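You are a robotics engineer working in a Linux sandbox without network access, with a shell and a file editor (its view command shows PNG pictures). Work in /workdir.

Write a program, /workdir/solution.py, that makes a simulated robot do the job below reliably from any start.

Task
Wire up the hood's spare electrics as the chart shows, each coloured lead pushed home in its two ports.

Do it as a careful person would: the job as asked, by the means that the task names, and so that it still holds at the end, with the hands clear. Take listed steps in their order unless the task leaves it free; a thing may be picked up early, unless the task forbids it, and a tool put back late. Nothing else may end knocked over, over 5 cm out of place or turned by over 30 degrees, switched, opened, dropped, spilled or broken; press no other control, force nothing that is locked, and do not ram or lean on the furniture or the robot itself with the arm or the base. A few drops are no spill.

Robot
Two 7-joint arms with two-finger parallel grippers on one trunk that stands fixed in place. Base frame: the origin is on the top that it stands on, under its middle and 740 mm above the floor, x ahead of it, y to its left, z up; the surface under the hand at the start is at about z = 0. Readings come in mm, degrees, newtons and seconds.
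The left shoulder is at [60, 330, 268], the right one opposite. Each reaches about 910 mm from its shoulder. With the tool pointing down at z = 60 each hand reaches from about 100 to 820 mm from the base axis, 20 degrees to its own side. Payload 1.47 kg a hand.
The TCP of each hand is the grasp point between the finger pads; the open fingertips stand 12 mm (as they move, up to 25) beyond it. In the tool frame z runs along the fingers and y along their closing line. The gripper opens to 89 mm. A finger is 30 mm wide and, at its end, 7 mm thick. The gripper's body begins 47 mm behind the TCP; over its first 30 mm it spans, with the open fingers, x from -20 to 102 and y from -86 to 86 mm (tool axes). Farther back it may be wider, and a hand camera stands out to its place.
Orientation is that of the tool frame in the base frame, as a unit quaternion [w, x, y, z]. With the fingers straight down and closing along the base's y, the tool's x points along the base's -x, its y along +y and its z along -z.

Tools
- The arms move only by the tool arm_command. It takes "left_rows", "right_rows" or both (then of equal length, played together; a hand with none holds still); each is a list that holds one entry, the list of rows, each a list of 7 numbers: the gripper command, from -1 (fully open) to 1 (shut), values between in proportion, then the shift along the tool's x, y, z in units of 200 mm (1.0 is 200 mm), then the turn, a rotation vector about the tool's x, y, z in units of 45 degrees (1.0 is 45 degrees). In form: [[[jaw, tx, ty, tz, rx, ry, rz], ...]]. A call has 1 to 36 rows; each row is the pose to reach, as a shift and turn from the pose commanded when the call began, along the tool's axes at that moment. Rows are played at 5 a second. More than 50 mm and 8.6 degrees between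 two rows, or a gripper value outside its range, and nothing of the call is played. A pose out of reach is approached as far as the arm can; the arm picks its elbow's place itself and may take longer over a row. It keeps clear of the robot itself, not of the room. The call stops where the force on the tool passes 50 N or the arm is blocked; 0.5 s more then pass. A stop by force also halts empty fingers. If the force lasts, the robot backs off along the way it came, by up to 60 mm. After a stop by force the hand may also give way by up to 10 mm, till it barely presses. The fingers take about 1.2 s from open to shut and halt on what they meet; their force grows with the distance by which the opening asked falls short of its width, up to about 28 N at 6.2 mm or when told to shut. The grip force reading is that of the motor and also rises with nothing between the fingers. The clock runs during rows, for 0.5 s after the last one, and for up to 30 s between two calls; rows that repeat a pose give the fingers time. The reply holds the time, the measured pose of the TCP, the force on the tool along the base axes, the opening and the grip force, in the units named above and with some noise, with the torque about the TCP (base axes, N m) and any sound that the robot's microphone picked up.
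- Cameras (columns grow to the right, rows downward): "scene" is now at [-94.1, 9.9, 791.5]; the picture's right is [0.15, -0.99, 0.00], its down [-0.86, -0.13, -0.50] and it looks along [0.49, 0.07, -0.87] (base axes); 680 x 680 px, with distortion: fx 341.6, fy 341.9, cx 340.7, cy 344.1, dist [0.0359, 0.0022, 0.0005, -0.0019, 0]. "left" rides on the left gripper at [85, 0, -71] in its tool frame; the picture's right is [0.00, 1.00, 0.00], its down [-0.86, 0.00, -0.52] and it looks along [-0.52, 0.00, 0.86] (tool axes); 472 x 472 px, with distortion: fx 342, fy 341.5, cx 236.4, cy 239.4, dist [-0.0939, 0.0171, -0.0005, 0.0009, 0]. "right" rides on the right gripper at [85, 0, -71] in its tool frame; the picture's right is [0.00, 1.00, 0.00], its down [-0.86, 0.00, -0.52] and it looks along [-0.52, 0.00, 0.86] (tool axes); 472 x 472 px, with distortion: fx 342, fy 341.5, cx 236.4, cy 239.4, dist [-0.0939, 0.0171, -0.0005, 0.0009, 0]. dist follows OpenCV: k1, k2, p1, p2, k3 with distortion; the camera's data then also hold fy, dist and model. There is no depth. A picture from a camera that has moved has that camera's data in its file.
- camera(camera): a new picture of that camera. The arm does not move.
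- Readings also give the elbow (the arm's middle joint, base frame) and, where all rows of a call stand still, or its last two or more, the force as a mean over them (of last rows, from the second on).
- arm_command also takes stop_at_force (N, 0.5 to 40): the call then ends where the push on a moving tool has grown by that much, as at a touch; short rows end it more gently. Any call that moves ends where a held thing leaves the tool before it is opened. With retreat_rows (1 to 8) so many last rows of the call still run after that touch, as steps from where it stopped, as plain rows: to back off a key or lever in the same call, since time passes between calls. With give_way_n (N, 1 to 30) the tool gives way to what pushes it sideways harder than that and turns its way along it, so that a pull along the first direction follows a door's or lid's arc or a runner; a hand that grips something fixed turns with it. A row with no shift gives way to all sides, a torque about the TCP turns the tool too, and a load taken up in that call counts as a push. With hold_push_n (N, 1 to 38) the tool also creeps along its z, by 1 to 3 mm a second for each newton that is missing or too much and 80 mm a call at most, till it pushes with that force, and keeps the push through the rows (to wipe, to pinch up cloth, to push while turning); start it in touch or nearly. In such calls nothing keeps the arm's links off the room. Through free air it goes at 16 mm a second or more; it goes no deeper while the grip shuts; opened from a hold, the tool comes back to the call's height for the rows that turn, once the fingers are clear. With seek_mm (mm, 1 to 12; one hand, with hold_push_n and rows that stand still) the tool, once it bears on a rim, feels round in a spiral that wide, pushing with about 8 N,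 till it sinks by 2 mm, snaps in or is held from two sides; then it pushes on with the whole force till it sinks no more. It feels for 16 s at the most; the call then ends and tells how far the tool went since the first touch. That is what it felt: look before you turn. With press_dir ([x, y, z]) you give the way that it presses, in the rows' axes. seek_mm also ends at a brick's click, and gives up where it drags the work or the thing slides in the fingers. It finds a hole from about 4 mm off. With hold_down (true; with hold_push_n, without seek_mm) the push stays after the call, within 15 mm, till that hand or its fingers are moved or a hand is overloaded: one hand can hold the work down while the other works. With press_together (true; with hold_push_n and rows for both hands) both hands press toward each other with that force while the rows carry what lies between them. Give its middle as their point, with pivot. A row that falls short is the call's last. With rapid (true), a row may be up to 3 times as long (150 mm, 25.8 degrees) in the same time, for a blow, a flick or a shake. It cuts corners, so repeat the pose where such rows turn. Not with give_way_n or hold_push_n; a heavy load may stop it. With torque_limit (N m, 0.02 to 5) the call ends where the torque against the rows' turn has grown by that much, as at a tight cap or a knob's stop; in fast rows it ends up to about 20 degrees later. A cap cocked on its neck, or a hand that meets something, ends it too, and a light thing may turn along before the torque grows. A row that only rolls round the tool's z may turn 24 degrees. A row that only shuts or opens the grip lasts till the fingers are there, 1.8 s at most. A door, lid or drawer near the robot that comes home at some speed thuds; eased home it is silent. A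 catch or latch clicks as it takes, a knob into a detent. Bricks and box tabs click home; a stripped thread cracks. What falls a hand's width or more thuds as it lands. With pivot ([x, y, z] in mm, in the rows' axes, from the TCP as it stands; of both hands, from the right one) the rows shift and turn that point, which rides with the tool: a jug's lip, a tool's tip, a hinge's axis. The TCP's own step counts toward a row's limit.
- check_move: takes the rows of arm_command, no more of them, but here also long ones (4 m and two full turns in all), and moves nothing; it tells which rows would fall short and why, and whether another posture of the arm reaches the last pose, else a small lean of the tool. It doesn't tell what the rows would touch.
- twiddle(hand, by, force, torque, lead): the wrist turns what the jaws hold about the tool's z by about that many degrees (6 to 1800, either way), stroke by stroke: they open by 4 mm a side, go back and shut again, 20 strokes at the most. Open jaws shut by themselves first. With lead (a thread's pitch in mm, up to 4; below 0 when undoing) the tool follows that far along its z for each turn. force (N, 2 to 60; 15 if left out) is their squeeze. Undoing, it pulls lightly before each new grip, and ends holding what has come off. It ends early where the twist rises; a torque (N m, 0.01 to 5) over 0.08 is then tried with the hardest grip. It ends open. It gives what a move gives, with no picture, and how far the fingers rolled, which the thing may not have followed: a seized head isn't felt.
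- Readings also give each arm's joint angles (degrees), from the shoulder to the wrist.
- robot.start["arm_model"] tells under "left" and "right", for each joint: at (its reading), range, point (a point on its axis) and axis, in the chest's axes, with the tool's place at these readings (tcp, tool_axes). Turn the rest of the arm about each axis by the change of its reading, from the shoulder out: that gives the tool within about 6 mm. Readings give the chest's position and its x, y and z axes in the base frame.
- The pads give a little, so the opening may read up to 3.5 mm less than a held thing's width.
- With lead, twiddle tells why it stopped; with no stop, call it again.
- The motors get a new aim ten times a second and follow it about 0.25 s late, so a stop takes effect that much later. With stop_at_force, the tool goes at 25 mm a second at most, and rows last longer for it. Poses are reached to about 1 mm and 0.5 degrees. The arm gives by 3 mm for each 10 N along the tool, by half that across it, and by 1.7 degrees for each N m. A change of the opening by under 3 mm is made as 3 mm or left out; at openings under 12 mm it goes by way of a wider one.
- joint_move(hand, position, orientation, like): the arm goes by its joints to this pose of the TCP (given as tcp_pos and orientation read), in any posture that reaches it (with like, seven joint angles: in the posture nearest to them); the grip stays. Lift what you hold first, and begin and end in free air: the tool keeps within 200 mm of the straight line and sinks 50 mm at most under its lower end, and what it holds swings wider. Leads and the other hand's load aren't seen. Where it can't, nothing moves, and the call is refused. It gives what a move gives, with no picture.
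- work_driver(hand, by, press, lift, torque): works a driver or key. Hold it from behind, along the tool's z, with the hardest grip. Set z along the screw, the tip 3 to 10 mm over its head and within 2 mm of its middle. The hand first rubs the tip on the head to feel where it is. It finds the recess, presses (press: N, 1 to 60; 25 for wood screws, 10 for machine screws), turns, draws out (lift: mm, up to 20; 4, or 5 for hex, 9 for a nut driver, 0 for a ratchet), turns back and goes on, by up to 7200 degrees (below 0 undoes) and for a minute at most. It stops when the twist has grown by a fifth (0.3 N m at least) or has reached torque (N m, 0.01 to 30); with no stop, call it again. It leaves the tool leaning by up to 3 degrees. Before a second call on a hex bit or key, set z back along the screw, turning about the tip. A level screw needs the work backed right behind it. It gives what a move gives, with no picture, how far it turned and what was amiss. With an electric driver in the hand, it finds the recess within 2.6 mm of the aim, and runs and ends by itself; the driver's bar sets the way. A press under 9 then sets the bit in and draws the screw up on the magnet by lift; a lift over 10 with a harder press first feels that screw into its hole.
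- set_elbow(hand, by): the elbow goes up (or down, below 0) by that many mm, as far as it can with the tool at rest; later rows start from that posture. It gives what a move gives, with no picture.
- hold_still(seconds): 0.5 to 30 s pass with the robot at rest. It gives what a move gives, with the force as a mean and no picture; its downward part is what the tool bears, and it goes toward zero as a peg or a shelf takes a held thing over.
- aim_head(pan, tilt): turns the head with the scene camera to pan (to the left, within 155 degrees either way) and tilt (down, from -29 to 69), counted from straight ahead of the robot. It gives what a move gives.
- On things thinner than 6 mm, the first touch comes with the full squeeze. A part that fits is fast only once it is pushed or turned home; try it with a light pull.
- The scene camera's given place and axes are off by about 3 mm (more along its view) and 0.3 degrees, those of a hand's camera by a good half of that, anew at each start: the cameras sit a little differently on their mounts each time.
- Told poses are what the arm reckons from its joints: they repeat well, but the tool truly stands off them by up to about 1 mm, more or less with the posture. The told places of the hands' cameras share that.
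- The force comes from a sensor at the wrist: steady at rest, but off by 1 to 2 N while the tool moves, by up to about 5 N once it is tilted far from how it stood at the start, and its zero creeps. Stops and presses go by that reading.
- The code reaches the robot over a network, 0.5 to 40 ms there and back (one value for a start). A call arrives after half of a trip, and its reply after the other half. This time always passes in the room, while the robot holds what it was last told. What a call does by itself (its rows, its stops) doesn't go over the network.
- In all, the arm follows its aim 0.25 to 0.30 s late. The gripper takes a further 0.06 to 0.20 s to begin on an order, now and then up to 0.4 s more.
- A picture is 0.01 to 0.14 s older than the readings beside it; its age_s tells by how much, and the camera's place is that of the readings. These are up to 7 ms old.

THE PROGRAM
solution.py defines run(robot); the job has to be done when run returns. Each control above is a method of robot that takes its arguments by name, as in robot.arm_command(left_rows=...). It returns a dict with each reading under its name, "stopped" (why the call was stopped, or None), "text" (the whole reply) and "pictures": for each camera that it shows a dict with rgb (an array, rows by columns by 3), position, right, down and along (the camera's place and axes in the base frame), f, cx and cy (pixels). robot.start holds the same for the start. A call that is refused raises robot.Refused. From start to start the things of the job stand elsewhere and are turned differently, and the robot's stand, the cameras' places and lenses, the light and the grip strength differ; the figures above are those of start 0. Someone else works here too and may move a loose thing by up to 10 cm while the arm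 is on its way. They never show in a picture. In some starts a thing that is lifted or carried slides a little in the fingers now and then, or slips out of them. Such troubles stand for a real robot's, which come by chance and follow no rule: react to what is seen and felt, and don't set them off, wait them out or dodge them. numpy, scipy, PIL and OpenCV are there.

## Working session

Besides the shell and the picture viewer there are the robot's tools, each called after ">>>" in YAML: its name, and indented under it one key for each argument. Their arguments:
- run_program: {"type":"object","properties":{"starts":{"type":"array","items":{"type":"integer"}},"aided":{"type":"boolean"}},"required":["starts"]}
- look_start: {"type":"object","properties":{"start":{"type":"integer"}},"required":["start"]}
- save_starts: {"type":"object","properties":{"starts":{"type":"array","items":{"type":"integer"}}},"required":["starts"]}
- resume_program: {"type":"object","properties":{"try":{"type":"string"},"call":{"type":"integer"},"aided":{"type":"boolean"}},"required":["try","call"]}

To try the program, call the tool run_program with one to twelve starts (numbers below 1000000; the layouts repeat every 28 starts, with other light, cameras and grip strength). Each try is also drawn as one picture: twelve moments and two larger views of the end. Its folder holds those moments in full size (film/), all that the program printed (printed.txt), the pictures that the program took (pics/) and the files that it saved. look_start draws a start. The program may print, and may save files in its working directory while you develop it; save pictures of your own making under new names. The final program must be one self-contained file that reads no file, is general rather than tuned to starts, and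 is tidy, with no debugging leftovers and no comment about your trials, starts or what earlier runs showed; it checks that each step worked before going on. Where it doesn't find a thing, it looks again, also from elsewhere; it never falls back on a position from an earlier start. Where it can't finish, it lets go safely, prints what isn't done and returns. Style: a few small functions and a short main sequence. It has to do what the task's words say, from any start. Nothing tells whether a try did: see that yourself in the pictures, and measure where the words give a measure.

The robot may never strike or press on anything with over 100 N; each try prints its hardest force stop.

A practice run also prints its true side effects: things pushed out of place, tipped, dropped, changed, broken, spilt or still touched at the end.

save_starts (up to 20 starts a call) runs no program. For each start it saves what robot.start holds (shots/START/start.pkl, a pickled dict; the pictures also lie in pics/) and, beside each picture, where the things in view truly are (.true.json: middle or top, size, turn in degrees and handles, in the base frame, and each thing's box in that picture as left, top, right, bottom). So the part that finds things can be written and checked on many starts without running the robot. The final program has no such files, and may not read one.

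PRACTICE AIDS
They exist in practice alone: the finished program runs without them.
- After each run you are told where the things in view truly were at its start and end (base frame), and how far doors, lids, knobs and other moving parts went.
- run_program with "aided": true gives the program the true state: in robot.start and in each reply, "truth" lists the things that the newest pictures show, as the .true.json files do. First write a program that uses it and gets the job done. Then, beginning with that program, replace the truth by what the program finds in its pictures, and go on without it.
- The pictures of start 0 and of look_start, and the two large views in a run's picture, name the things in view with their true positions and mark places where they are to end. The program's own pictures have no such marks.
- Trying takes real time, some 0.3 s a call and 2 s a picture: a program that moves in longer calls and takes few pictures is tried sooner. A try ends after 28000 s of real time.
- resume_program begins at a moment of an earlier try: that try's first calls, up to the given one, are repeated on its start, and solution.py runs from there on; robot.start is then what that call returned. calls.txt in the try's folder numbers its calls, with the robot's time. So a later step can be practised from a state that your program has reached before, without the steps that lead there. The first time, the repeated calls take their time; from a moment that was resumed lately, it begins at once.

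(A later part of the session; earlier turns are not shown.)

```bash
cd /workdir && sed -n 330,700p core.py
```

```text
    def cord(self, colour, plug):
        """Frames along a plug's cord, 5 mm apart and facing the plug, as far as it can be followed."""
        image, turns = self.lead(colour), np.arange(-20, 21, 4.)
        frames = [Frame(plug.middle - 24 * heading(plug.yaw), plug.yaw)]
        while len(frames) < 29:
            fan = np.array([Frame(frames[-1].origin, frames[-1].yaw + turn).at(np.arange(-3, -22, -2.))
                            for turn in turns])
            support = self.at(image, fan).mean(1) - .004 * abs(turns)
            if support.max() < .12:
                break
            yaw = frames[-1].yaw + turns[support.argmax()]
            frames.append(Frame(frames[-1].origin - 5 * heading(yaw), yaw))
        return frames

    def draw(self, image, line, width, value):
        cv2.polylines(image, [np.int32(self.cells(np.array(line))[:, ::-1].round())], False, value, width)

    def area(self, image, frame, back, front, width, up=0.):
        """How much of an image lies in a strip along a frame."""
        return self.at(image, frame.at(*np.mgrid[-back:front, -width:width + 1.], up)).sum()

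    def obstacles(self, colour, plug, cord, wired):
        """Besides a plug and its cord: the cords that hang from filled ports, the other plugs, and everything."""
        body, away, over = Frame(*plug[:2]).at([17, -12]), np.ones_like(self.things), np.zeros_like(self.things)
        for line, width in ((body, 18), ([body[1], *(frame.origin for frame in cord)], 9)):
            self.draw(away, line, width, 0)
            self.draw(over, line, width // 3, 1)
        rest = {name: share * np.maximum(away, over * (name != colour)) for name, share in self.leads.items()}
        things = sum(rest.values()) + np.float32(~self.known) / 15
        hanging = sum((rest[name] for name in wired), things * over)
        return hanging, cv2.morphologyEx(things, cv2.MORPH_OPEN, np.ones((8, 8))), things

    def crowding(self, hold, hanging, plugs, things):
        """The area of things in the fingers' way. On a plug they stay above the cords that lie on the mat."""
        landing, width = Frame(hold.grip.at(-hold.run_up), hold.grip.yaw), 14 + hold.radius
        over = max(self.area(hanging, landing, 17, 20, width, up) for up in (0, 24, PORT_Z))
        under = self.area(plugs + hanging / 8 if hold.radius == PLUG_RADIUS else things, hold.grip, 17, 20, width)
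        return over * (.5 if hold.run_up else 1) + under

    def gap(self, colour, port):
        """How far a plug of this colour stands out of a port; None if it is not in it."""
        image = self.lead(colour)
        score, gap = max((self.likeness(image, Frame(self.board.at(-PLUG_HALF - gap, port + side), self.board.yaw), -2), gap)
                         for gap in np.arange(-4, 14, .25) for side in range(-3, 4))
        return gap if score > .35 else None


# ---------------------------------------------------------------- the arms

class Arm:
    """An arm's kinematics, to try out postures before the arm takes them."""

    def __init__(self, model, chest):
        self.rest, (self.low, self.high) = np.radians(model['at']), np.radians(model['range']).T
        self.points, self.tcp = np.add(model['point'], chest), np.add(model['tcp'], chest)
        self.base, self.axes = self.points[0], model['axis'] / norm(model['axis'], axis=1, keepdims=True)
        self.tool = np.transpose(model['tool_axes'])

    def forward(self, angles):
        """The tool's place and axes, and each joint's place and axis."""
        turned, shift, joints = np.eye(3), np.zeros(3), []
        turns = Rotation.from_rotvec(self.axes * (angles - self.rest)[:, None]).as_matrix()
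        for point, axis, turn in zip(self.points, self.axes, turns):
            joints.append((turned @ point + shift, turned @ axis))
            shift, turned = shift + turned @ (point - turn @ point), turned @ turn
        return turned @ self.tcp + shift, turned @ self.tool, *np.swapaxes(joints, 0, 1)

    def pose(self, angles):
        tcp, tool, _, _ = self.forward(angles)
        return tcp, Rotation.from_matrix(tool)

    def azimuth(self, point):
        """The first joint's angle that turns the arm toward a point."""
        return bearing(point - self.base) * self.axes[0, 2]

    def follow(self, angles, poses, ease=(1,) * 7):
        """The postures that take the tool through poses with the least joint motion; None if out of reach."""
        postures = []
        for goal, facing in poses:
            for _ in range(30):
                tcp, tool, places, axes = self.forward(angles)
                error = np.r_[goal - tcp, 300 * Rotation.from_matrix(facing.as_matrix() @ tool.T).as_rotvec()]
                if norm(error) < 1:
                    break
                jacobian, free = np.vstack([np.cross(axes, tcp - places).T, 300 * axes.T]), np.array(ease, float)
                for _ in range(2):
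                    moving = jacobian * free
                    change = free * (moving.T @ np.linalg.solve(moving @ moving.T + 30 * np.eye(6), error))
                    free *= (angles + change > self.low) & (angles + change < self.high)
                angles = np.clip(angles + change / max(1, 3 * abs(change).max()), self.low, self.high)
            else:
                return None
            postures.append(angles)
        return postures

    def postures(self, pose):
        """Upright postures for a pose: the wrist straight or folded over, and wound either way."""
        azimuth = self.azimuth(pose[0])
        for twist, bend in ((0, 50), (168, -50), (-168, -50)):
            _, tool, _, axes = self.forward(np.radians([azimuth, 10, 0, 120, twist, bend, 0]))
            roll = wrap((bearing(pose[1].apply((0, 1, 0))) - bearing(tool[:, 1])) * np.sign(axes[6, 2]))
            for winding in (roll - 360, roll, roll + 360):
                if abs(winding) < 210:
                    seed = np.radians([azimuth, 10, 0, 120, twist, bend, np.clip(winding, -170, 170)])
                    yield from self.follow(seed, [pose], (1, 1, .4, 1, .3, 1, 1)) or []

    def strain(self, postures, board):
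        """How awkward postures are: above 1, the arm comes too near the wall, the chart, the robot or a joint's end."""
        tcp, tool, places, _ = map(np.array, zip(*map(self.forward, postures)))
        elbow = places[:, 3]
        parts = np.array([*np.linspace(elbow, places[:, 5], 4), places[:, 6], tcp, tcp + tool @ (70, 0, -70)])
        radii = np.array([105, 90, 75, 65, 55, 30, 40])[:, None]
        ahead, left, up = np.moveaxis(board.local(parts), -1, 0)
        pole, other, own = (norm((parts - self.base * side)[..., :2], axis=-1) for side in (0, (1, -1, 1), 1))
        gaps = [np.array([left + BENCH, np.maximum(110 + .36 * up - ahead, abs(left) - 300), pole - 25, other - 80]) - radii,
                own[-2:] - 112, np.where(ahead[-2] > 5, up[-2] - 150, 60),
                ((171, 167) - np.degrees(np.abs(postures)[:, [3, 6]])) * (6, 3)]
        sideways = np.cross(UP, tcp - self.base)
        swing = abs(np.sum((elbow - self.base) * sideways, -1)) / norm(sideways, axis=-1)
        return max(1 - min(map(np.min, gaps)) / 60, swing.max() / 290)


def folded(posture):
    return abs(posture[4]) > np.pi / 2


def with_wrist(posture, azimuth, shoulder, elbow, bend):
    """An upright posture whose wrist is folded and wound as in another."""
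    twist, bend = (168 * np.sign(posture[4]), -bend) if folded(posture) else (0, bend)
    return np.r_[np.radians([azimuth, shoulder, 0, elbow, twist, bend]), np.clip(posture[6], -2.5, 2.5)]


class Hand:
    """One arm with its gripper and camera, working at a board."""

    def __init__(self, robot, side, board):
        self.robot, self.side, self.board, self.opening = robot, side, board, OPENING
        self.sign = 1 if side == 'left' else -1
        self.arm = Arm(robot.start['arm_model'][side], robot.start['chest position'])
        self.read(robot.start)
        self.camera_error = camera_error(robot.start['pictures'][side], *self.pose, self.width)

    def read(self, reply, aim=None):
        """Take in a reply; tells whether the tool got to its aim, which later rows then count from."""
        position, orientation, angles, self.width = (reply[f'{self.side}_{name}'] for name in (
            'tcp_pos', 'orientation', 'joint angles', 'gripper_width'))
        self.angles, self.text = np.radians(angles), reply['text']
        self.pose = np.array(position), Rotation.from_quat(np.roll(orientation, -1))
        there = (aim is not None and not reply['stopped'] and 'commanded pose' not in self.text
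                 and norm(self.pose[0] - aim[0]) < 16)
        self.aim = aim if there else self.pose
        return there

    def rows(self, poses):
        origin, back = self.aim[0], self.aim[1].inv()
        return {self.side + '_rows': [[np.r_[1 - self.opening / 44.7, back.apply(p - origin) / 200,
                                             (back * r).as_rotvec(degrees=True) / 45].tolist() for p, r in poses]]}

    def move(self, *path, opening=None, pace=45, **options):
        """Go straight from pose to pose; tells whether the last one was reached."""
        self.opening = self.opening if opening is None else opening
        steps = steps_along(self.aim, path or [self.aim], pace)
        calls = [steps[k:k + 36] for k in range(0, len(steps), 36)]
        return all(self.read(self.robot.arm_command(**self.rows(call), **options), call[-1]) for call in calls)

    def feel(self, *path, force=10, pace=10):
        """Go from pose to pose until something resists; tells whether the last one was reached."""
        return self.move(*path, pace=pace, stop_at_force=force)

    def rise(self):
        if self.aim[0][2] < CLEAR_Z - 10:
            self.move(raised(self.aim))

    def way_to(self, posture):
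        """The postures on the way to one. A wrist swings wide as it is rewound, so it does that in the open."""
        if np.all(abs(posture - self.angles)[[4, 6]] < (1.5, 3.5)):
            return [posture]
        azimuth = self.arm.azimuth(self.board.at(-130, 180 * self.sign))
        return [with_wrist(q, azimuth, *((-7, 117, 72) if folded(q) else (-38, 141, 77)))
                for q in (self.angles, posture)] + [posture]

    def plan(self, *path):
        """The ways to postures from which the arm can go down a path and up again, the easiest first."""
        choices, top = [], raised(path[0])
        for posture in self.arm.postures(top):
            way, along = self.way_to(posture), self.arm.follow(posture, steps_along(top, [*path, raised(path[-1])], 45))
            if along:
                between = np.linspace([self.angles, *way[:-1]], way, 7)[1:].reshape(-1, 7)[1:]
                strains = self.arm.strain(along, self.board), self.arm.strain(between, self.board)
                choices += [(strains[0] + .2 * len(way), way)] * int(max(strains) < 1)
        return [way for _, way in sorted(choices, key=first)]

    def go(self, way):
        """Go by the joints from posture to posture; tells whether the last one was reached."""
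        for posture in way:
            pose = self.arm.pose(posture)
            try:
                reply = self.robot.joint_move(hand=self.side, position=pose[0].tolist(), like=np.degrees(posture).tolist(),
                                              orientation=np.roll(pose[1].as_quat(), 1).tolist())
            except self.robot.Refused:
                return False
            if not self.read(reply, pose):
                return False
        return True

    def travel(self, *path):
        """Go through free air to above a path's first pose, in a posture that suits the whole path."""
        self.rise()
        return any(self.go(way) and 'fall short' not in self.robot.check_move(**self.rows(path))['text']
                   for rank in range(3) for way in self.plan(*path)[rank:rank + 1])

    def park(self):
        """Draw the hand in, high over its base, where the other arm can pass under it."""
        self.rise()
        self.go([with_wrist(self.angles, 0, -45, 98, 88)])

    def picture(self, pose):
        """Settle at a pose near by and take a picture."""
        self.move(pose)
        pic = dict(self.robot.camera(camera=self.side)['pictures'][self.side])
        pic['position'] = pic['position'] + self.camera_error @ camera_axes(pic)
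        return pic

    def grasp(self, path, radius):
        """Come down along a path and shut; unless just one thing of this radius is held, let go."""
        if self.move(at_height(path[0], path[0][0][2] + 42), opening=2 * radius + 10):
            self.feel(*path, force=6, pace=4)
        if np.all(abs(self.aim[0] - path[-1][0]) < (4, 4, 3)):
            self.move(opening=0)
        return self.holds(radius) or self.let_go()

    def holds(self, radius):
        return -2.5 < self.width - 2 * radius < 1.3

    def let_go(self):
        """Ease off, open the fingers, draw back from the board's face and rise."""
        back = np.clip(self.board.local(self.pose[0])[0] + 30, 0, 12)
        self.move(self.pose, opening=OPENING)
        if back:
            self.move((self.aim[0] - back * self.board.axes[0], self.aim[1]), pace=6)
        self.move(at_height(self.aim, max(self.aim[0][2], CARRY_Z + 15)), pace=20)
        self.rise()

    def set_down(self, *path):
        """Carry what is held along a path, as far as it goes easily, and lay it on the mat."""
        if self.width > 1 and path:
            self.feel(*path)
        if self.width > 1:
            self.feel(at_height(self.aim, GRIP_Z + 1), force=6, pace=4)
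        self.let_go()


# ---------------------------------------------------------------- handling one plug

def body_hold(plug, run_up=0, flip=0):
    return Hold(Frame(plug.middle - GRIP_BACK * heading(plug.yaw), plug.yaw), PLUG_RADIUS, GRIP_BACK, run_up, flip)


def poses(frame, flip, *stations):
    """The tool at stations (ahead, up) on a frame's axis."""
    return tuple(Frame(frame.at(ahead), frame.yaw + flip).pose(0, 0, up) for ahead, up in stations)


def way_in(hold):
    """Down behind whatever hangs over a plug, forward just above it, which pushes those cords aside, and down."""
    return poses(hold.grip, hold.flip, (-hold.run_up, SKIM_Z), (0, SKIM_Z), (0, TOUCH_Z + .55 * hold.radius))


def way_out(hold):
    """Back the same way, on until the plug's tip is clear of those cords, and up."""
    back = -hold.run_up - 15
    return poses(hold.grip, hold.flip, (back + 13, GRIP_Z + 4), (back, GRIP_Z + 15), (back, CARRY_Z))


def way_to_place(hold, place):
    """A plug is carried to a place; a cord is drawn there low over the mat, its plug trailing."""
    if hold.radius == PLUG_RADIUS:
        return way_out(hold) + poses(place, hold.flip, (-hold.behind, CARRY_Z), (-hold.behind, SKIM_Z))
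    return (poses(hold.grip, hold.flip, (-12, SKIM_Z + 3))
            + poses(place, hold.flip, (20 - hold.behind, SKIM_Z + 3), (-hold.behind, SKIM_Z)))


def port_pose(board, port, gap, grip_z=GRIP_Z):
    """The tool, holding a plug taken at this height with its shoulder a gap short of a port."""
    return board.pose(-gap - PLUG_HALF - GRIP_BACK, port, PORT_Z + grip_z - PLUG_RADIUS)


def way_to_port(board, port, grip_z=GRIP_Z):
    return board.pose(-55, port, CARRY_Z), port_pose(board, port, 26, grip_z), port_pose(board, port, 20, grip_z)


def route(hold, board, port):
    return way_in(hold) + way_out(hold) + way_to_port(board, port)


def pick_up(hand, hold):
    """Take a plug, press it flat on the mat and lift it; gives the height at which it was taken, or None."""
    if hand.grasp(way_in(hold), PLUG_RADIUS):
        hand.feel(at_height(hand.aim, TOUCH_Z - 6), force=13, pace=1.5)
        grip_z = min(hand.pose[0][2], GRIP_Z + .5)
        if hand.feel(*way_out(hold)) and hand.holds(PLUG_RADIUS):
            return grip_z
        hand.set_down()


def press_again(hand, port, gap):
    """Take hold of a plug that stands a gap out of its port and push it home; tells whether there was one."""
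    if hand.grasp([port_pose(hand.board, port, gap + 1, GRIP_Z - 2)], PLUG_RADIUS):
        hand.feel(port_pose(hand.board, port, -12, GRIP_Z - 2), force=26, pace=2)
        hand.let_go()
        return True
    return False


def push_home(hand, port, grip_z, reach):
    """Push the held plug into a port, feeling this far for the hole if need be; tells whether it snapped in."""
    hand.feel(port_pose(hand.board, port, 4, grip_z), force=6, pace=2)
    for _ in range(2):
        if hand.holds(PLUG_RADIUS) and hand.board.local(hand.pose[0])[0] > -21 - GRIP_BACK:
            hand.feel((hand.pose[0] + 16 * hand.board.axes[0], hand.aim[1]), force=26, pace=2)
        if hand.holds(PLUG_RADIUS) and 'snap' not in hand.text:
            hand.move(hand.pose)
            hand.move(hold_push_n=26, seek_mm=reach, press_dir=[-1, 0, 0])
        if 'snap' in hand.text:
            return True
    return False


def deliver(hand, port, grip_z, reach):
    """Carry the held plug to a port and push it home; failing that, lay it down again. Tells whether it is home."""
    origin, approach = hand.aim, way_to_port(hand.board, port, grip_z)
    if hand.feel(*approach) and hand.holds(PLUG_RADIUS):
        snapped = push_home(hand, port, grip_z, reach)
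        at_face = hand.holds(PLUG_RADIUS) and norm(hand.pose[0] - port_pose(hand.board, port, -6, grip_z)[0]) < 4
        if snapped or at_face:
            hand.let_go()
            return snapped or press_again(hand, port, 3)
        hand.move(approach[1], pace=8)
    hand.set_down(at_height(hand.aim, CARRY_Z), at_height(origin, CARRY_Z))
    return False


# ---------------------------------------------------------------- the job

def find_board(robot):
    pic = robot.start['pictures']['scene']
    for pan, tilt in ((0, 55), (30, 55), (-30, 55), (None, None)):
        board, score = match_board(pic)
        if score > .4:
            return board
        if pan is None:
            raise Stuck('the board of units was not found')
        robot.aim_head(pan=pan, tilt=tilt)
        pic = robot.camera(camera='scene')['pictures']['scene']


def cover(board, ports, plugs):
    """How badly a lead's cord, once it hangs between its ports, will lie over these plugs."""
    depth = 55 + np.sqrt(max((LEAD_LENGTH / 2 - 54) ** 2 - (np.ptp(ports) / 2) ** 2, 0))
    cord = board.at(*np.linspace([(-45, port) for port in ports], (-depth, np.mean(ports)), 20).T)
    return sum(np.exp(-(norm(cord - plug.middle, axis=-1).min() / 28) ** 2)
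               * np.interp(board.local(plug.middle)[0], (-110, -60), (1, 3)) for plug in plugs)


class Job:
    """The two hands at the bench, the ports that they have filled and the loose plugs that they have seen."""

    def __init__(self, robot):
        self.board = find_board(robot)
        self.hands = [Hand(robot, side, self.board) for side in ('left', 'right')]
```

```bash
cd /workdir && sed -n 700,1200p core.py
```

```text
        self.hands = [Hand(robot, side, self.board) for side in ('left', 'right')]
        self.busy, self.chart, self.tried = None, {}, []
        self.filled, self.sightings = {colour: [] for colour in TONES}, {colour: [] for colour in TONES}

    def call(self, hand):
        """Give the bench to one hand."""
        if hand is not self.busy:
            self.hands[hand.sign > 0].park()
            self.busy = hand
        return hand

    def able(self, *path):
        """The hands that can go along a path, the better placed one first."""
        def distance(hand):
            return max(norm(position - hand.arm.base) for position, _ in path) - 150 * (hand is self.busy)
        return (hand for hand in sorted(self.hands, key=distance) if hand.plan(*path))

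    def send(self, *path):
        """The hand that has gone to above a path that it can follow; None if neither could."""
        return next((hand for hand in self.able(*path) if self.call(hand).travel(*path)), None)

    def read_chart(self):
        for ahead, left in ((-90, 0), (-70, 50), (-120, -30)):
            pose = self.board.pose(ahead, left, 380, 42)
            self.chart = self.send(pose) and match_chart(self.busy.picture(pose), self.board)
            if self.chart:
                return
        raise Stuck('the chart could not be read')

    def measure_ports(self, hand, turn):
        """Correct a hand's frame of the board on the ports of its side, as its own camera sees them."""
        pics = []
        for left in (60, 270 if turn else 130, 170, -40, 110):
            pose = self.board.pose(-75, left * hand.sign, 125, 25)
            if self.call(hand).travel(pose):
                pics.append(hand.picture(pose))
                board, share = match_ports(self.board, pics, turn) if len(pics) > 1 else (None, 0)
                if share > .6:
                    hand.board = board
                    return board
        raise Stuck('the ports were not found')

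    def view_of(self, place, up, height=PLUG_RADIUS):
        """The view from straight above a place, or from as near to that as a hand gets; None if none does."""
        ahead, left, _ = self.board.local(place)
        for inward, turn in product((0, 70, 140), (0, 50, -50, 100, -100)):
            eye = Frame(self.board.at(min(ahead, -25), left - inward * np.sign(left)), self.board.yaw + turn)
            pose = eye.pose(62, 0, up, -16)
            if self.send(pose):
                return TopView(self.busy.picture(pose), self.busy.board, height)

    def look(self, place, up):
        """Look down on a place, and note the loose plugs there."""
        view = self.view_of(place, up)
        for colour in self.undone() if view else ():
            now = view.plugs(colour, self.filled[colour])
            earlier = [p for p in self.sightings[colour] if all(norm(p.middle - q.middle) > 15 for q in now)
                       and not view.shows(Frame(*p[:2]).at(*np.mgrid[-30:31:30, -30:31:30]))]
            self.sightings[colour] = now + earlier
        return view

    def loose(self, colour, need=SURE):
        return [plug for plug in self.sightings[colour] if plug.score > need]

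    def order(self, colours):
        """The order of work in which the finished cords come to lie over the fewest loose plugs."""
        covers = {(a, b): cover(self.board, self.chart[a], self.loose(b)) for a, b in permutations(colours, 2)}
        return min(permutations(colours), key=lambda order: sum(map(covers.get, combinations(order, 2))))

    def times(self, point):
        """How often the fingers have been at a point in vain."""
        return sum(norm((point - other)[:2]) < 12 for other in self.tried)

    def choose(self, colour, plugs):
        """The best of some plugs and a port for it: near by, and not across the lead's other loose plug."""
        def effort(choice):
            plug, port = choice
            left, *mates = [self.board.local(p.middle)[1] for p in [plug] + self.loose(colour)]
            across = len(ports) > 1 and any((port - mate) * np.sign(left - mate) < 30 for mate in mates if mate != left)
            return abs(port - left) + 300 * across - 500 * plug.score + 60 * self.times(plug.middle)

        ports = [port for port in self.chart[colour] if port not in self.filled[colour]]
        return min(product(plugs, ports), key=effort)

    def confirm(self, colour, need):
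        """A close view of the best plug seen so far, from the side if it is hidden, with the plug and its port."""
        for _ in range(3):
            if self.loose(colour, need):
                plug, _ = self.choose(colour, self.loose(colour, need))
                self.sightings[colour] = [p for p in self.sightings[colour] if p is not plug]
                for aside in (0, 100, -100):
                    view = self.look(plug.middle - 20 * heading(plug.yaw) + aside * self.board.axes[1], LOOK_Z)
                    seen = [p for p in view.plugs(colour, self.filled[colour]) if p.score > need] if view else []
                    near = [p for p in seen if norm(p.middle - plug.middle) < 60]
                    if near:
                        return view, *self.choose(colour, near)
                    if seen:
                        break

    def find(self, colour, need):
        """As confirm, with a search of the bench if no plug turns up where one was last seen."""
        side = np.sign(np.mean(self.chart[colour]))
        for spot in None, (-110, 200), (-270, 200), (-110, 30), (-110, 370), (-270, -30), (-270, 430), (-110, -200):
            if spot:
                self.look(self.board.at(spot[0], side * (spot[1] + 80 * (need < SURE))), SURVEY_Z)
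            found = self.confirm(colour, need)
            if found:
                return found

    def hanging(self, view, colour):
        """What a view shows of the other leads that hang from filled ports."""
        return sum((view.leads[name] for name in TONES if name != colour and self.filled[name]), 0 * view.things)

    def hemmed_in(self, view, colour):
        """The foremost of a lead's loose plugs that lies under a finished cord or close to the board, if any."""
        for plug in sorted(view.plugs(colour), key=lambda plug: -self.board.local(plug.middle)[0]):
            if plug.score > SURE and (self.board.local(plug.middle)[0] > -55
                                      or view.area(self.hanging(view, colour), Frame(*plug[:2]), 110, 25, 18) > 55):
                return plug

    def blocked(self, hold):
        """Whether the units, the plugs in them or the wall leave no room for the hand."""
        fingers = hold.grip.at(*np.mgrid[-18 - hold.run_up:19:9, -22:23:11].reshape(2, -1))
        ahead, left, _ = self.board.local(fingers).T
        body = self.board.local(Frame(hold.grip.origin, hold.grip.yaw + hold.flip).at(*OUTLINE.T))
        return (any(np.any((ahead > -42) & (abs(left - port) < 8)) for ports in self.filled.values() for port in ports)
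                or np.any((body[:, 0] > -6) & (abs(body[:, 1] - 17) < 440)) or np.any(body[:, 1] < -BENCH))

    def holds(self, view, colour, plug):
        """The ways to take hold of a plug, by its body or by its cord, each with the trouble that it may give."""
        def trouble(hold):
            repeats = self.times(hold.grip.at(hold.behind)) + self.times(hold.grip.at(-hold.run_up))
            return view.crowding(hold, *obstacles) + .3 * hold.run_up + .05 * hold.flip + 20 * repeats

        cord = view.cord(colour, plug)
        obstacles = view.obstacles(colour, plug, cord, [name for name in TONES if self.filled[name]])
        holds = [body_hold(plug, run_up) for run_up in (0, 24, 36, 48, 60)]
        holds += [Hold(grip, CORD_RADIUS, 24 + 5 * k) for k, grip in enumerate(cord)][4::2]
        holds += [hold._replace(flip=180) for hold in holds if not hold.run_up]
        return sorted(((trouble(hold), hold) for hold in holds if not self.blocked(hold)), key=first)

    def clear_places(self, colour, left):
        """Places in the open for a plug, each with the trouble that other things near it may give."""
        def trouble(point):
            near = min(norm((point - hand.arm.base)[:2]) for hand in self.hands)
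            around = view.area(clutter, Frame(point, self.board.yaw), 40, 65, 40) if view else 0
            return around / 8 + max(230 - near, 0) / 3 + abs(self.board.local(point)[0] + 180) / 8

        view = self.look(self.board.at(-170, left), SURVEY_Z)
        clutter = view and (view.things - view.leads[colour]) / 3 + self.hanging(view, colour) + np.float32(~view.known) / 40
        points = self.board.at(*np.mgrid[-245:-94:25, left - 180:left + 181:30].reshape(2, -1))
        return sorted(((trouble(point), point) for point in points), key=first)

    def take(self, view, colour, plug, port, limit, reach):
        """Try to take a plug by its body and push it home, if that gives little enough trouble."""
        holds = [hold for trouble, hold in self.holds(view, colour, plug)
                 if trouble < limit and hold.radius == PLUG_RADIUS and not hold.flip]
        for hold in holds[:2]:
            hand = self.send(*route(hold, self.board, port))
            if hand:
                grip_z = pick_up(hand, hold)
                if grip_z and deliver(hand, port, grip_z, reach):
                    self.filled[colour].append(port)
                    self.sightings[colour] = [p for p in self.sightings[colour] if norm(p.middle - plug.middle) > 9]
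                else:
                    self.tried += [plug.middle, hold.grip.at(-hold.run_up)]
                return True
        return False

    def moves(self, view, colour, hold, places):
        """Where a hold can bring its plug, within the lead's length, each with the trouble on the way and there."""
        start, hanging = hold.grip.origin, self.hanging(view, colour)
        for (trouble, point), turn in product(places[:50], (0, 40, -40, 80, -80)):
            place = Frame(point, self.board.yaw + turn)
            end = place.at(-hold.behind)
            taut = any(norm(end - self.board.at(-50, port)) > LEAD_LENGTH - 80 - hold.behind for port in self.filled[colour])
            swing = abs(wrap(place.yaw - hold.grip.yaw))
            if not taut and (norm(end - start) > 40 or swing > 50):
                if hold.radius == CORD_RADIUS:
                    trouble += view.area(hanging, Frame(start, bearing(end - start)), 0, norm(end - start) + 15, 6)
                    trouble += .3 * abs(wrap(bearing(start - end) - place.yaw))
                yield trouble + .05 * norm(end - start) + .1 * swing + .15 * abs(turn), place

    def shift(self, colour, plug, port, limit, whole=False):
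        """Try to bring a plug into the open, or the whole lead by a hold near its bend."""
        def onward(place):
            return any(self.able(*route(body_hold(Plug(place.origin, place.yaw, 1)), self.board, port)))

        places = self.clear_places(colour, self.board.local(plug.middle)[1])
        view, options = self.view_of(plug.middle - 85 * heading(plug.yaw), LOOK_Z + 30), []
        for trouble, hold in self.holds(view, colour, plug) if view else ():
            if trouble < limit and any(self.able(*way_in(hold))):
                trouble += .4 * (165 - hold.behind) if whole else .1 * hold.behind
                options += [(trouble + more, hold, place) for more, place in self.moves(view, colour, hold, places)]
        options = (option for option in sorted(options, key=first)[:400] if option[0] < limit + 100
                   and any(self.able(*way_in(option[1]), *way_to_place(*option[1:]))) and onward(option[2]))
        for _, hold, place in islice(options, 0, 16, 3):
            hand = self.send(*way_in(hold), *way_to_place(hold, place))
            if hand:
                if hand.grasp(way_in(hold), hold.radius):
                    hand.set_down(*way_to_place(hold, place))
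                    self.sightings[colour] = [Plug(Frame(hand.aim[0], place.yaw).at(hold.behind), place.yaw, 1)]
                self.tried += [plug.middle, hold.grip.at(-hold.run_up)]
                return True
        return False

    def draw_out(self, colour):
        """Unplug a lead's one end, lift the whole lead clear, let its other end down in the open and plug in again."""
        for port in self.filled[colour]:
            for _, point in self.clear_places(colour, port)[:12]:
                lift = self.board.pose(-70, port, CLEAR_Z), Frame(point, self.board.yaw).pose(-30, 0, HANG_Z)
                hand = self.send(port_pose(self.board, port, -1), *lift, *way_to_port(self.board, port))
                if hand and hand.grasp([port_pose(hand.board, port, -1, GRIP_Z - 2)], PLUG_RADIUS):
                    if hand.feel(port_pose(hand.board, port, 28, GRIP_Z - 2), force=38, pace=2) and hand.holds(PLUG_RADIUS):
                        hand.feel(*lift)
                        home = deliver(hand, port, GRIP_Z - 2, 8)
                    else:
                        hand.let_go()
                        home = press_again(hand, port, 2)
                    self.filled[colour], self.sightings[colour] = [port] * home, [Plug(point, self.board.yaw, 1)]
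                    return True
        return False

    def advance(self, colour, attempt):
        """Take the most promising next step with a lead; tells whether there was one."""
        if attempt % 4 == 3 and self.draw_out(colour):
            return True
        found = self.find(colour, SURE)
        if not found and attempt < 3 and self.draw_out(colour):
            return True
        view, plug, port = found or self.find(colour, DOUBTFUL) or [None] * 3
        hemmed = view and not self.filled[colour] and attempt < 3 and self.hemmed_in(view, colour)
        reach = min(5 + 2 * attempt, 10)
        return view and (hemmed and self.shift(colour, hemmed, port, 60, whole=True)
                         or self.take(view, colour, plug, port, 40, reach) or self.shift(colour, plug, port, 40)
                         or self.take(view, colour, plug, port, 80, reach) or attempt < 8 and self.draw_out(colour)
                         or self.shift(colour, plug, port, 300) or self.take(view, colour, plug, port, 300, reach))

    def plug_in(self, colour):
        """Fill one more of a colour's ports; tells whether that was done."""
        self.tried, count = [], len(self.filled[colour])
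        for attempt in range(12):
            if not self.advance(colour, attempt) or len(self.filled[colour]) > count:
                break
        return len(self.filled[colour]) > count

    def wire(self):
        """Fill the empty ports, first on the left and then on the right."""
        for side in (1, -1):
            colours = [colour for colour in self.undone() if np.mean(self.chart[colour]) * side > 0]
            for left in (110, 340) if colours else ():
                self.look(self.board.at(-120, side * left), SURVEY_Z)
            for colour in self.order(colours):
                while colour in self.undone() and self.plug_in(colour):
                    pass

    def check(self):
        """Look at the ports: push home each plug that stands out more than its neighbours, and note those gone."""
        colours = {port: colour for colour, ports in self.chart.items() for port in ports}
        for group in np.split(PORTS[::-1], 4):
            view = self.view_of(self.board.at(-25, group.mean()), LOOK_Z, PORT_Z)
            gaps = {port: view.gap(colours[port], port) for port in group if view}
            usual = np.median([gap for gap in gaps.values() if gap is not None] or [0])
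            for port, gap in gaps.items():
                filled, seen = self.filled[colours[port]], gap is not None
                if (port in filled or seen) and not (port in filled and seen and gap < min(usual + 1.2, 3)):
                    filled[:] = [other for other in filled if other != port]
                    hand = self.send(port_pose(self.board, port, 10), port_pose(self.board, port, 0))
                    filled += [port] * bool(hand and press_again(hand, port, max(gap - usual, 0) if seen else 0))

    def undone(self):
        return [colour for colour, ports in self.filled.items() if len(ports) < 2]


def run(robot):
    job = None
    try:
        job = Job(robot)
        job.read_chart()
        job.board = job.measure_ports(job.hands[0], turn=2)
        job.measure_ports(job.hands[1], turn=0)
        for _ in range(3):
            job.wire()
            job.check()
            if not job.undone():
                break
    except (Stuck, robot.Refused) as trouble:
        print(f'Stopped: {trouble}')
    if job and job.busy:
        job.busy.move(opening=OPENING)
        job.busy.park()
    undone = job.undone() if job else list(TONES)
    print('Not wired: ' + ', '.join(undone) if undone else 'All leads are wired and checked.')
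```

```bash
cd /workdir && cat dev.py && cat sum.sh && cat lv.py && cat mock.py && ls runs
```

```text
# ================================================================ development logging (not in the final file)
import pickle as _pickle, time as _time, traceback as _tb, re as _re
_LOG, _N, _T0, _ROBOT = [None], [0, 0], _time.time(), [None]
def _log(*a):
    if _LOG[0] is None: _LOG[0] = open('log.txt', 'w')
    print(*a, file=_LOG[0], flush=True)
def _s(x, B=None):
    B = B or _B[0]
    if isinstance(x, Plug): return 'Plug(%.0f,%.0f y%.0f s%.2f)' % (*B.local(x.middle)[:2], wrap(x.yaw - B.yaw), x.score)
    if isinstance(x, Frame): return 'F(%.0f,%.0f y%.0f)' % (*B.local(x.origin)[:2], wrap(x.yaw - B.yaw))
    if isinstance(x, TopView): return 'view%d' % x.number
    if isinstance(x, Hand): return x.side
    if isinstance(x, Job): return ''
    if isinstance(x, (tuple, list)): return '(' + ' '.join(map(_s, x)) + ')'
    if isinstance(x, (float, np.floating)): return '%.2f' % x
    if isinstance(x, Rotation): return 'y%.0f' % wrap(bearing(-x.as_matrix()[:, 0]) - B.yaw)
    if isinstance(x, np.ndarray): return str((B.local(x) if x.shape == (3,) else x).round(1).tolist())
    if isinstance(x, dict) and 'rgb' in x: return 'pic'
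    return str(x)
_B = [Frame((0, 0), 0)]
class _Robot:
    def __init__(s, r): s._r = r; s.start = r.start; s.Refused = r.Refused
    def __getattr__(s, name):
        def call(**k):
            _N[0] += 1
            try: r = getattr(s._r, name)(**k)
            except s.Refused as e:
                _log('   #%d %s REFUSED %s' % (_N[0], name, e)); raise
            side = k.get('hand') or ('left' if 'left_rows' in k else 'right' if 'right_rows' in k else None)
            if name == 'check_move' and 'fall short' in r['text']: _log('CHECK#%d' % _N[0]); _log('   # check', r['text'][:300])
            if side and side + '_tcp_pos' in r:
                extra = [l[:150] for l in r['text'].split('\n') if not l.startswith(('left_', 'right_', 'chest', 'head', 'clock', 'stops so far', 'left joints allow', 'right joints allow'))]
                R = Rotation.from_quat(np.roll(r[side + '_orientation'], -1))
                _log('   #%d t%.0f %s %s%s %s %s w%.1f F%s j%s el%.0f %s' % (_N[0], r['clock'], side[0].upper(), name[:5], len(k[side + '_rows'][0]) if side + '_rows' in k else '', _s(np.array(r[side + '_tcp_pos'])), _s(R), r[side + '_gripper_width'],
                     np.round(_B[0].axes @ r[side + '_wrist_force']).astype(int).tolist(), np.round(np.array(r[side + '_joint angles'])[1:]).astype(int).tolist(), _B[0].local(np.array(r[side + '_elbow']))[1], ' | '.join(extra)))
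            return r
        return call
def _trace(owner, name, quiet=False):
    f = owner[name] if isinstance(owner, dict) else getattr(owner, name)
    def g(*a, **k):
        if not quiet: _log('>', name, *map(_s, a))
        try: r = f(*a, **k)
        except Stuck as e:
            _log('<', name, 'STUCK', e); raise
        _log('<', name, *(map(_s, a) if quiet else ()), '=', _s(r))
        return r
    if isinstance(owner, dict): owner[name] = g
    else: setattr(owner, name, g)
_tv = TopView.__init__
def _tv2(self, pic, board, *a):
    _N[1] += 1; self.number = _N[1]
    _pickle.dump((dict(pic, rgb=cv2.imencode('.png', pic['rgb'])[1]), board.origin, board.yaw, a), open('view%03d.pkl' % _N[1], 'wb'))
    _tv(self, pic, board, *a)
TopView.__init__ = _tv2
_fb = find_board
def find_board(robot):
    b = _fb(robot); _log('board', b.origin.round(1), round(b.yaw, 2)); _B[0] = b; return b
_mp = match_ports
def match_ports(board, pics, turn):
    b, s = _mp(board, pics, turn); _log('ports', b.origin.round(1), round(b.yaw, 2), round(s, 2)); _B[0] = b if turn else _B[0]; return b, s
def _h(h): return '%s%.0f+%.0f%s' % ('B' if h.radius > 3 else 'C', h.behind, h.run_up, 'f' * bool(h.flip)) if h else None
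for _n in ('plug_in', 'check'): _trace(Job, _n)
for _n in ('order',): _trace(Job, _n, True)
for _n in ('park',): _trace(Hand, _n, True)
_pa = press_again
def press_again(hand, port, gap):
    r = _pa(hand, port, gap); _log('press%.0f%s' % (port, '+' if r else '-')); return r
_ph = push_home
def push_home(hand, port, grip_z, reach):
    n, z = _N[0], hand.pose[0][2]; r = _ph(hand, port, grip_z, reach)
    _log('   # pushed grip_z %.1f dz %.1f calls %d end %s' % (grip_z, hand.pose[0][2] - z, _N[0] - n, _s(hand.pose[0], hand.board)))
    _log('push%.0f%s%s' % (port, '+' if r else '-', '' if _N[0] - n < 3 else 's' if r and _N[0] - n < 5 else '(seek#%d)' % _N[0])); return r
_gr = Hand.grasp
def _gr2(self, path, radius):
    n = _N[0]; r = _gr(self, path, radius)
    _log('%sgrasp%s' % (self.side[0], '+' if r else '-#%d' % (n + 2))); return r
Hand.grasp = _gr2
_fe = Hand.feel
def _fe2(self, *path, force=10, pace=10):
    r = _fe(self, *path, force=force, pace=pace)
    if not r and force in (10, 38): _log('STOP%d#%d' % (force, _N[0]))
    return r
Hand.feel = _fe2
_fd = Job.find
def _fd2(self, colour, need):
    r = _fd(self, colour, need); _log('find v%d %s' % (r[0].number, _s(r[1])) if r else 'NOTFOUND'); return r
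Job.find = _fd2
_hl, _CR = Job.holds, {}
def _hl2(self, view, colour, plug):
    r = _hl(self, view, colour, plug)
    _CR.clear(); _CR.update({_h(h): t for t, h in r}); _log('   # holds v%d' % view.number, ' '.join('%s:%.0f' % x for x in _CR.items() if 'f' not in x[0])); return r
Job.holds = _hl2
_pu = pick_up
def pick_up(hand, hold):
    if _CR[_h(hold)] > 15: _log('%s:%.0f' % (_h(hold), _CR[_h(hold)]))
    return _pu(hand, hold)
_wp, _LAST = way_to_place, [None]
def way_to_place(hold, place):
    _LAST[0] = hold, place; return _wp(hold, place)
_sh = Job.shift
def _sh2(self, colour, plug, port, limit, whole=False):
    _log('%s%d' % ('WHOLE' if whole else 'SHIFT', limit)); t = _time.time(); r = _sh(self, colour, plug, port, limit, whole)
    _log('v%d %s:%.0f->%s' % (_N[1], _h(_LAST[0][0]), _CR.get(_h(_LAST[0][0]), -1), _s(_LAST[0][1])) if r else 'v%d none' % _N[1]); _log('   # took %.0f' % (_time.time() - t)); return r
Job.shift = _sh2
_do = Job.draw_out
def _do2(self, colour):
    if not self.filled[colour]: return _do(self, colour)
    _log('DRAW#%d' % _N[0]); r = _do(self, colour); _log('->' + _s(self.sightings[colour]) if r else 'none'); return r
Job.draw_out = _do2
_gp = TopView.gap
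def _gp2(self, colour, port):
    g = _gp(self, colour, port); _log('%s:%s' % (colour[:3], g)); return g
TopView.gap = _gp2
_mv = Hand.move
def _mv2(self, *path, **k):
    guess = self.arm.follow(self.angles, steps_along(self.aim, path or [self.aim], 45))
    r = _mv(self, *path, **k)
    if r and guess:
        e = norm(self.arm.forward(guess[-1])[2][3] - self.arm.forward(self.angles)[2][3])
        if e > 70: _log('ELBOW#%d off %.0f' % (_N[0], e))
    return r
Hand.move = _mv2
_run = run
def run(robot):
    try: _run(_Robot(robot))
    except Exception:
        _log(_tb.format_exc()); print(_tb.format_exc()[-600:])
    _log('real %.0f s' % (_time.time() - _T0))
grep -v '^   #' $1/log.txt | sed 's/< plug_in = True//; s/< plug_in = False/FAILED/; s/> plug_in /\n>/; s/< park \(l\|r\).*/park\1/; s/< order.*=/\n>order/; s/Plug//g; s/\.00//g; s/ = True/+/; s/ = \(False\|None\)/-/; s/find //; s/^park.$//; s/^board.*//; s/^ports.*//; s/ s0\.[89][0-9])/)/; s/< press_again /press/' | tr '\n' ' ' | sed 's/ >/\n>/g; s/  */ /g' | awk -v all=$3 '/^> (green|purple|brown|pink|blue|red|white|yellow|black|orange) v[0-9]* \([^)]*\) .grasp\+ push[-0-9]*\+s? *$/ && all=="" {n++; next} {print} END {print n " plain"}' | cut -c1-${2:-700}; grep -h 'leant\|its limit\|blocked\|REFUSED\|thud' $1/log.txt | cut -c1-250 | head -5; grep -o ' t[0-9]* ' $1/log.txt | tail -1
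from core import *
from view import save
import pickle, glob, sys
def lv(f):
    pic,o,y,a=pickle.load(open(f,'rb')); pic['rgb']=cv2.imdecode(pic['rgb'],1); V=TopView(pic,Frame(o,y),*a); V.pic=pic; return V
PAL=np.array([(0,200,0),(150,0,220),(130,70,20),(255,140,200),(0,60,255),(255,0,0),(255,255,255),(255,230,0),(0,0,0),(255,130,0)],np.float32)
def draw(V,k=1.5,marks=(),both=True,title=''):
    out=[]; sh=np.dstack(list(V.leads.values())); F=[(c,p) for c in TONES for p in V.plugs(c)]
    for j,im in enumerate((np.clip(V.rgb*(120/np.median(V.rgb[V.known])),0,255).astype(np.uint8),(sh@PAL+((1-sh.sum(-1))*V.known)[...,None]*(110,125,120)).astype(np.uint8))[:1+both]):
        im=cv2.resize(np.ascontiguousarray(im[::-1,::-1]),None,fx=k,fy=k,interpolation=cv2.INTER_CUBIC)
        def px(p):
            c=V.board.local(p)[...,:2]-V.corner
            return np.round(((np.array(V.known.shape)-1-c)[...,::-1]+.5)*k-.5).astype(np.int32)
        for n,p in F*(j==both):
            P=Frame(*p[:2]).at(*np.array([(-12,8),(12,8),(26,0),(12,-8),(-12,-8)]).T)
            cv2.polylines(im,[px(P)],True,(0,255,255)); cv2.putText(im,'%s%.2f'%(n[:3],p.score),tuple(px(p.middle-25*heading(p.yaw)).tolist()),0,.35,(0,255,255))
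        for m in marks: cv2.polylines(im,[px(np.array(m))],False,(255,0,255))
        cv2.putText(im,title,(3,14),0,.5,(255,255,0))
        out.append(im)
    return out
def grid(ims,n):
    h=max(i.shape[0] for i in ims); w=max(i.shape[1] for i in ims); ims=[np.pad(i,((0,h-i.shape[0]),(0,w-i.shape[1]),(0,0))) for i in ims]
    ims+=[ims[0]*0]*(-len(ims)%n); return np.vstack([np.hstack(ims[k:k+n]) for k in range(0,len(ims),n)])
if __name__=='__main__':
    # python lv.py both|raw run:n,n run:n
    ims=[]
    for a in sys.argv[2:]:
        r,ns=a.split(':'); d=glob.glob(f'runs/{r}')[0] if '_' in r else sorted(glob.glob(f'runs/*_start{r}'))[-1]
        for n in ns.split(','):
            V=lv(f'{d}/view{int(n):03d}.pkl'); ims+=draw(V,min(1.5,620/V.known.shape[1]),both=sys.argv[1]=='both',title=f'{r}:{n}')
    save('a',grid(ims,2 if sys.argv[1]=='both' and len(ims)<9 else 3 if sys.argv[1]=='raw' else 2))
# kinematic mock: python mock.py START  -> /tmp/mock/log.txt
import os,sys,json,pickle,numpy as np,cv2
from view import load
i=int(sys.argv[1]); src=open('core.py').read()+open('dev.py').read()
BS=pickle.load(open('boards.pkl','rb')); T=json.load(open(f'shots/{i}/pics/000_scene.true.json'))['things']
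os.makedirs(f'/tmp/mock{i}',exist_ok=True); os.chdir(f'/tmp/mock{i}')
exec(compile(src,'sol','exec'))
B=Frame(*BS[i%28]); rng=np.random.default_rng(i)
CH=dict(blue=[330,135],brown=[360,105],pink=[205,75],green=[300,45],purple=[235,15],orange=[-15,-235],white=[-45,-205],black=[-75,-295],red=[-105,-265],yellow=[-135,-325])
match_chart=lambda p,b:CH; _mp=lambda b,p,t:(B,1); _fb=lambda r:B; camera_error=lambda *a:np.zeros(3)
P=[dict(c=t['name'].split()[0],p=np.array(t['centre'])-heading(t['yaw']-90),y=t['yaw']-90,port=None) for t in T if 'plug' in t['name']]
for k,c in enumerate(list(TONES)[5:]):
    a=rng.uniform(-160,-42)
    for d in (0,36): P.append(dict(c=c,p=B.at(a,-10-78*k-d,6),y=B.yaw+rng.uniform(-15,15),port=None))
RAT=1.1*np.exp(np.array(list(TONES.values()))@np.linalg.inv([[1/3,1,0],[1/3,-1,-1],[1/3,0,1]]))-.1
COL={c:np.clip(r*MAT,0,255).tolist() for c,r in zip(TONES,RAT)}
class R:
    class Refused(Exception): pass
    def __init__(s):
        s.start=load(i); s.t=0; s.S={}; s.held=None
        for d in ('left','right'):
            A=Arm(s.start['arm_model'][d],s.start['chest position']); q=np.radians(s.start[d+'_joint angles']); s.S[d]=dict(A=A,q=q,pose=A.pose(q),w=88.8)
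    def reply(s,text=''):
        r=dict(text=text,stopped=None,clock=s.t)
        for d,h in s.S.items():
            r.update({d+'_tcp_pos':h['pose'][0].tolist(),d+'_orientation':np.roll(h['pose'][1].as_quat(),1).tolist(),d+'_joint angles':np.degrees(h['q']).tolist(),d+'_gripper_width':h['w'],d+'_wrist_force':[0,0,0],d+'_elbow':h['A'].forward(h['q'])[2][3].tolist()})
        return r
    def check_move(s,**k):
        assert len(next(iter(k.values()))[0])<=36; return dict(text='every row is in reach')
    def joint_move(s,hand,position,orientation,like):
        h=s.S[hand]; h['q']=np.radians(like); h['pose']=np.array(position),Rotation.from_quat(np.roll(orientation,-1)); s.t+=2.5; return s.reply()
    def arm_command(s,**k):
        d='left' if 'left_rows' in k else 'right'; h=s.S[d]; rows=np.array(k[d+'_rows'][0]); p0,r0=h['pose']; text=''
        assert len(rows)<=36 and norm(np.diff(np.vstack([np.zeros(7),rows])[:,1:4],axis=0),axis=1).max()*200<50
        poses=[(p0+r0.apply(r[1:4]*200),r0*Rotation.from_rotvec(r[4:]*45,degrees=True)) for r in rows]
        q=h['A'].follow(h['q'],poses)
        if not q: return s.reply('fell short; the commanded pose')
        h['q']=q[-1]; h['pose']=poses[-1]; s.t+=.5+len(rows)*.2; w=44.7*(1-rows[-1,0]); F=Frame(poses[-1][0],bearing(poses[-1][1].apply((-1,0,0))))
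        if w<1 and not s.held:
            h['w']=0
            for x in P:
                l=F.local(x['p'])
                if abs(l[1])<6 and -5<l[0]<140 and abs(poses[-1][0][2]-22-x['p'][2])<8 and rng.random()>.15: s.held=x,l[0]; h['w']=12 if l[0]<25 else 2.8; break
        elif w>1:
            if s.held and s.held[0]['port'] is None: s.held[0]['p'][2]=6
            s.held=None; h['w']=w
        if s.held and s.held[0]['port'] is None:
            x=s.held[0]; x['p']=F.at(s.held[1],0,poses[-1][0][2]-22); x['y']=F.yaw; l=B.local(x['p'])
            if l[0]>-12 and l[2]>30 and rng.random()>.1:
                x['port']=PORTS[abs(PORTS-l[1]).argmin()]; x['p']=B.at(-12-3*(rng.random()<.1),x['port'],42); text='heard: snap'
            if l[0]>-12 and l[2]>30: h['pose']=B.at(-18,l[1],poses[-1][0][2]),poses[-1][1]; text+=' commanded pose'
        return s.reply(text)
    def camera(s,camera):
        p,r=s.S[camera]['pose']; pic=dict(s.start['pictures'][camera],position=p+r.apply((85,0,-71)),right=r.apply((0,1,0)),down=r.apply((-.857,0,-.515)),along=r.apply((-.515,0,.857)))
        im=np.zeros((472,472,3),np.uint8)+np.uint8(MAT)
        for x in sorted(P,key=lambda x:x['p'][2]):
            F=Frame(x['p'],x['y']); z=x['p'][2]
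            for pts in (F.at(*np.array([(12,6),(-12,6),(-13,4.3),(-24,2),(-24,-2),(-13,-4.3),(-12,-6),(12,-6)]).T,z),): cv2.fillPoly(im,[np.int32(project(pic,pts)*8)],COL[x['c']],shift=3)
            end=F.at(-160,0,2) if x['port'] is None else B.at(-140,np.mean(CH[x['c']]),20)
            cv2.polylines(im,[np.int32(project(pic,np.linspace(F.at(-24 if x['port'] is None else -45,0,z),end,9))*8)],False,COL[x['c']],3,shift=3)
            cv2.polylines(im,[np.int32(project(pic,F.at([-24,-45],0,z))*8)],False,COL[x['c']],3,shift=3)
        return dict(pictures={camera:dict(pic,rgb=cv2.blur(im,(2,2)))})
cv2.setNumThreads(1); run(R())
002_start1
004_start0
005_start0
006_start0
008_start1
008_start18
008_start21
008_start5
009_start18
009_start6
010_start6
011_start0
011_start18
011_start2
011_start21
011_start5
011_start6
012_start28
012_start29
012_start31
012_start34
012_start46
012_start53
013_start6
013_start8
014_start56
014_start57
014_start58
014_start60
014_start61
014_start62
014_start63
014_start65
014_start74
014_start81
015_start102
015_start105
015_start84
015_start88
015_start89
015_start90
015_start91
015_start95
```

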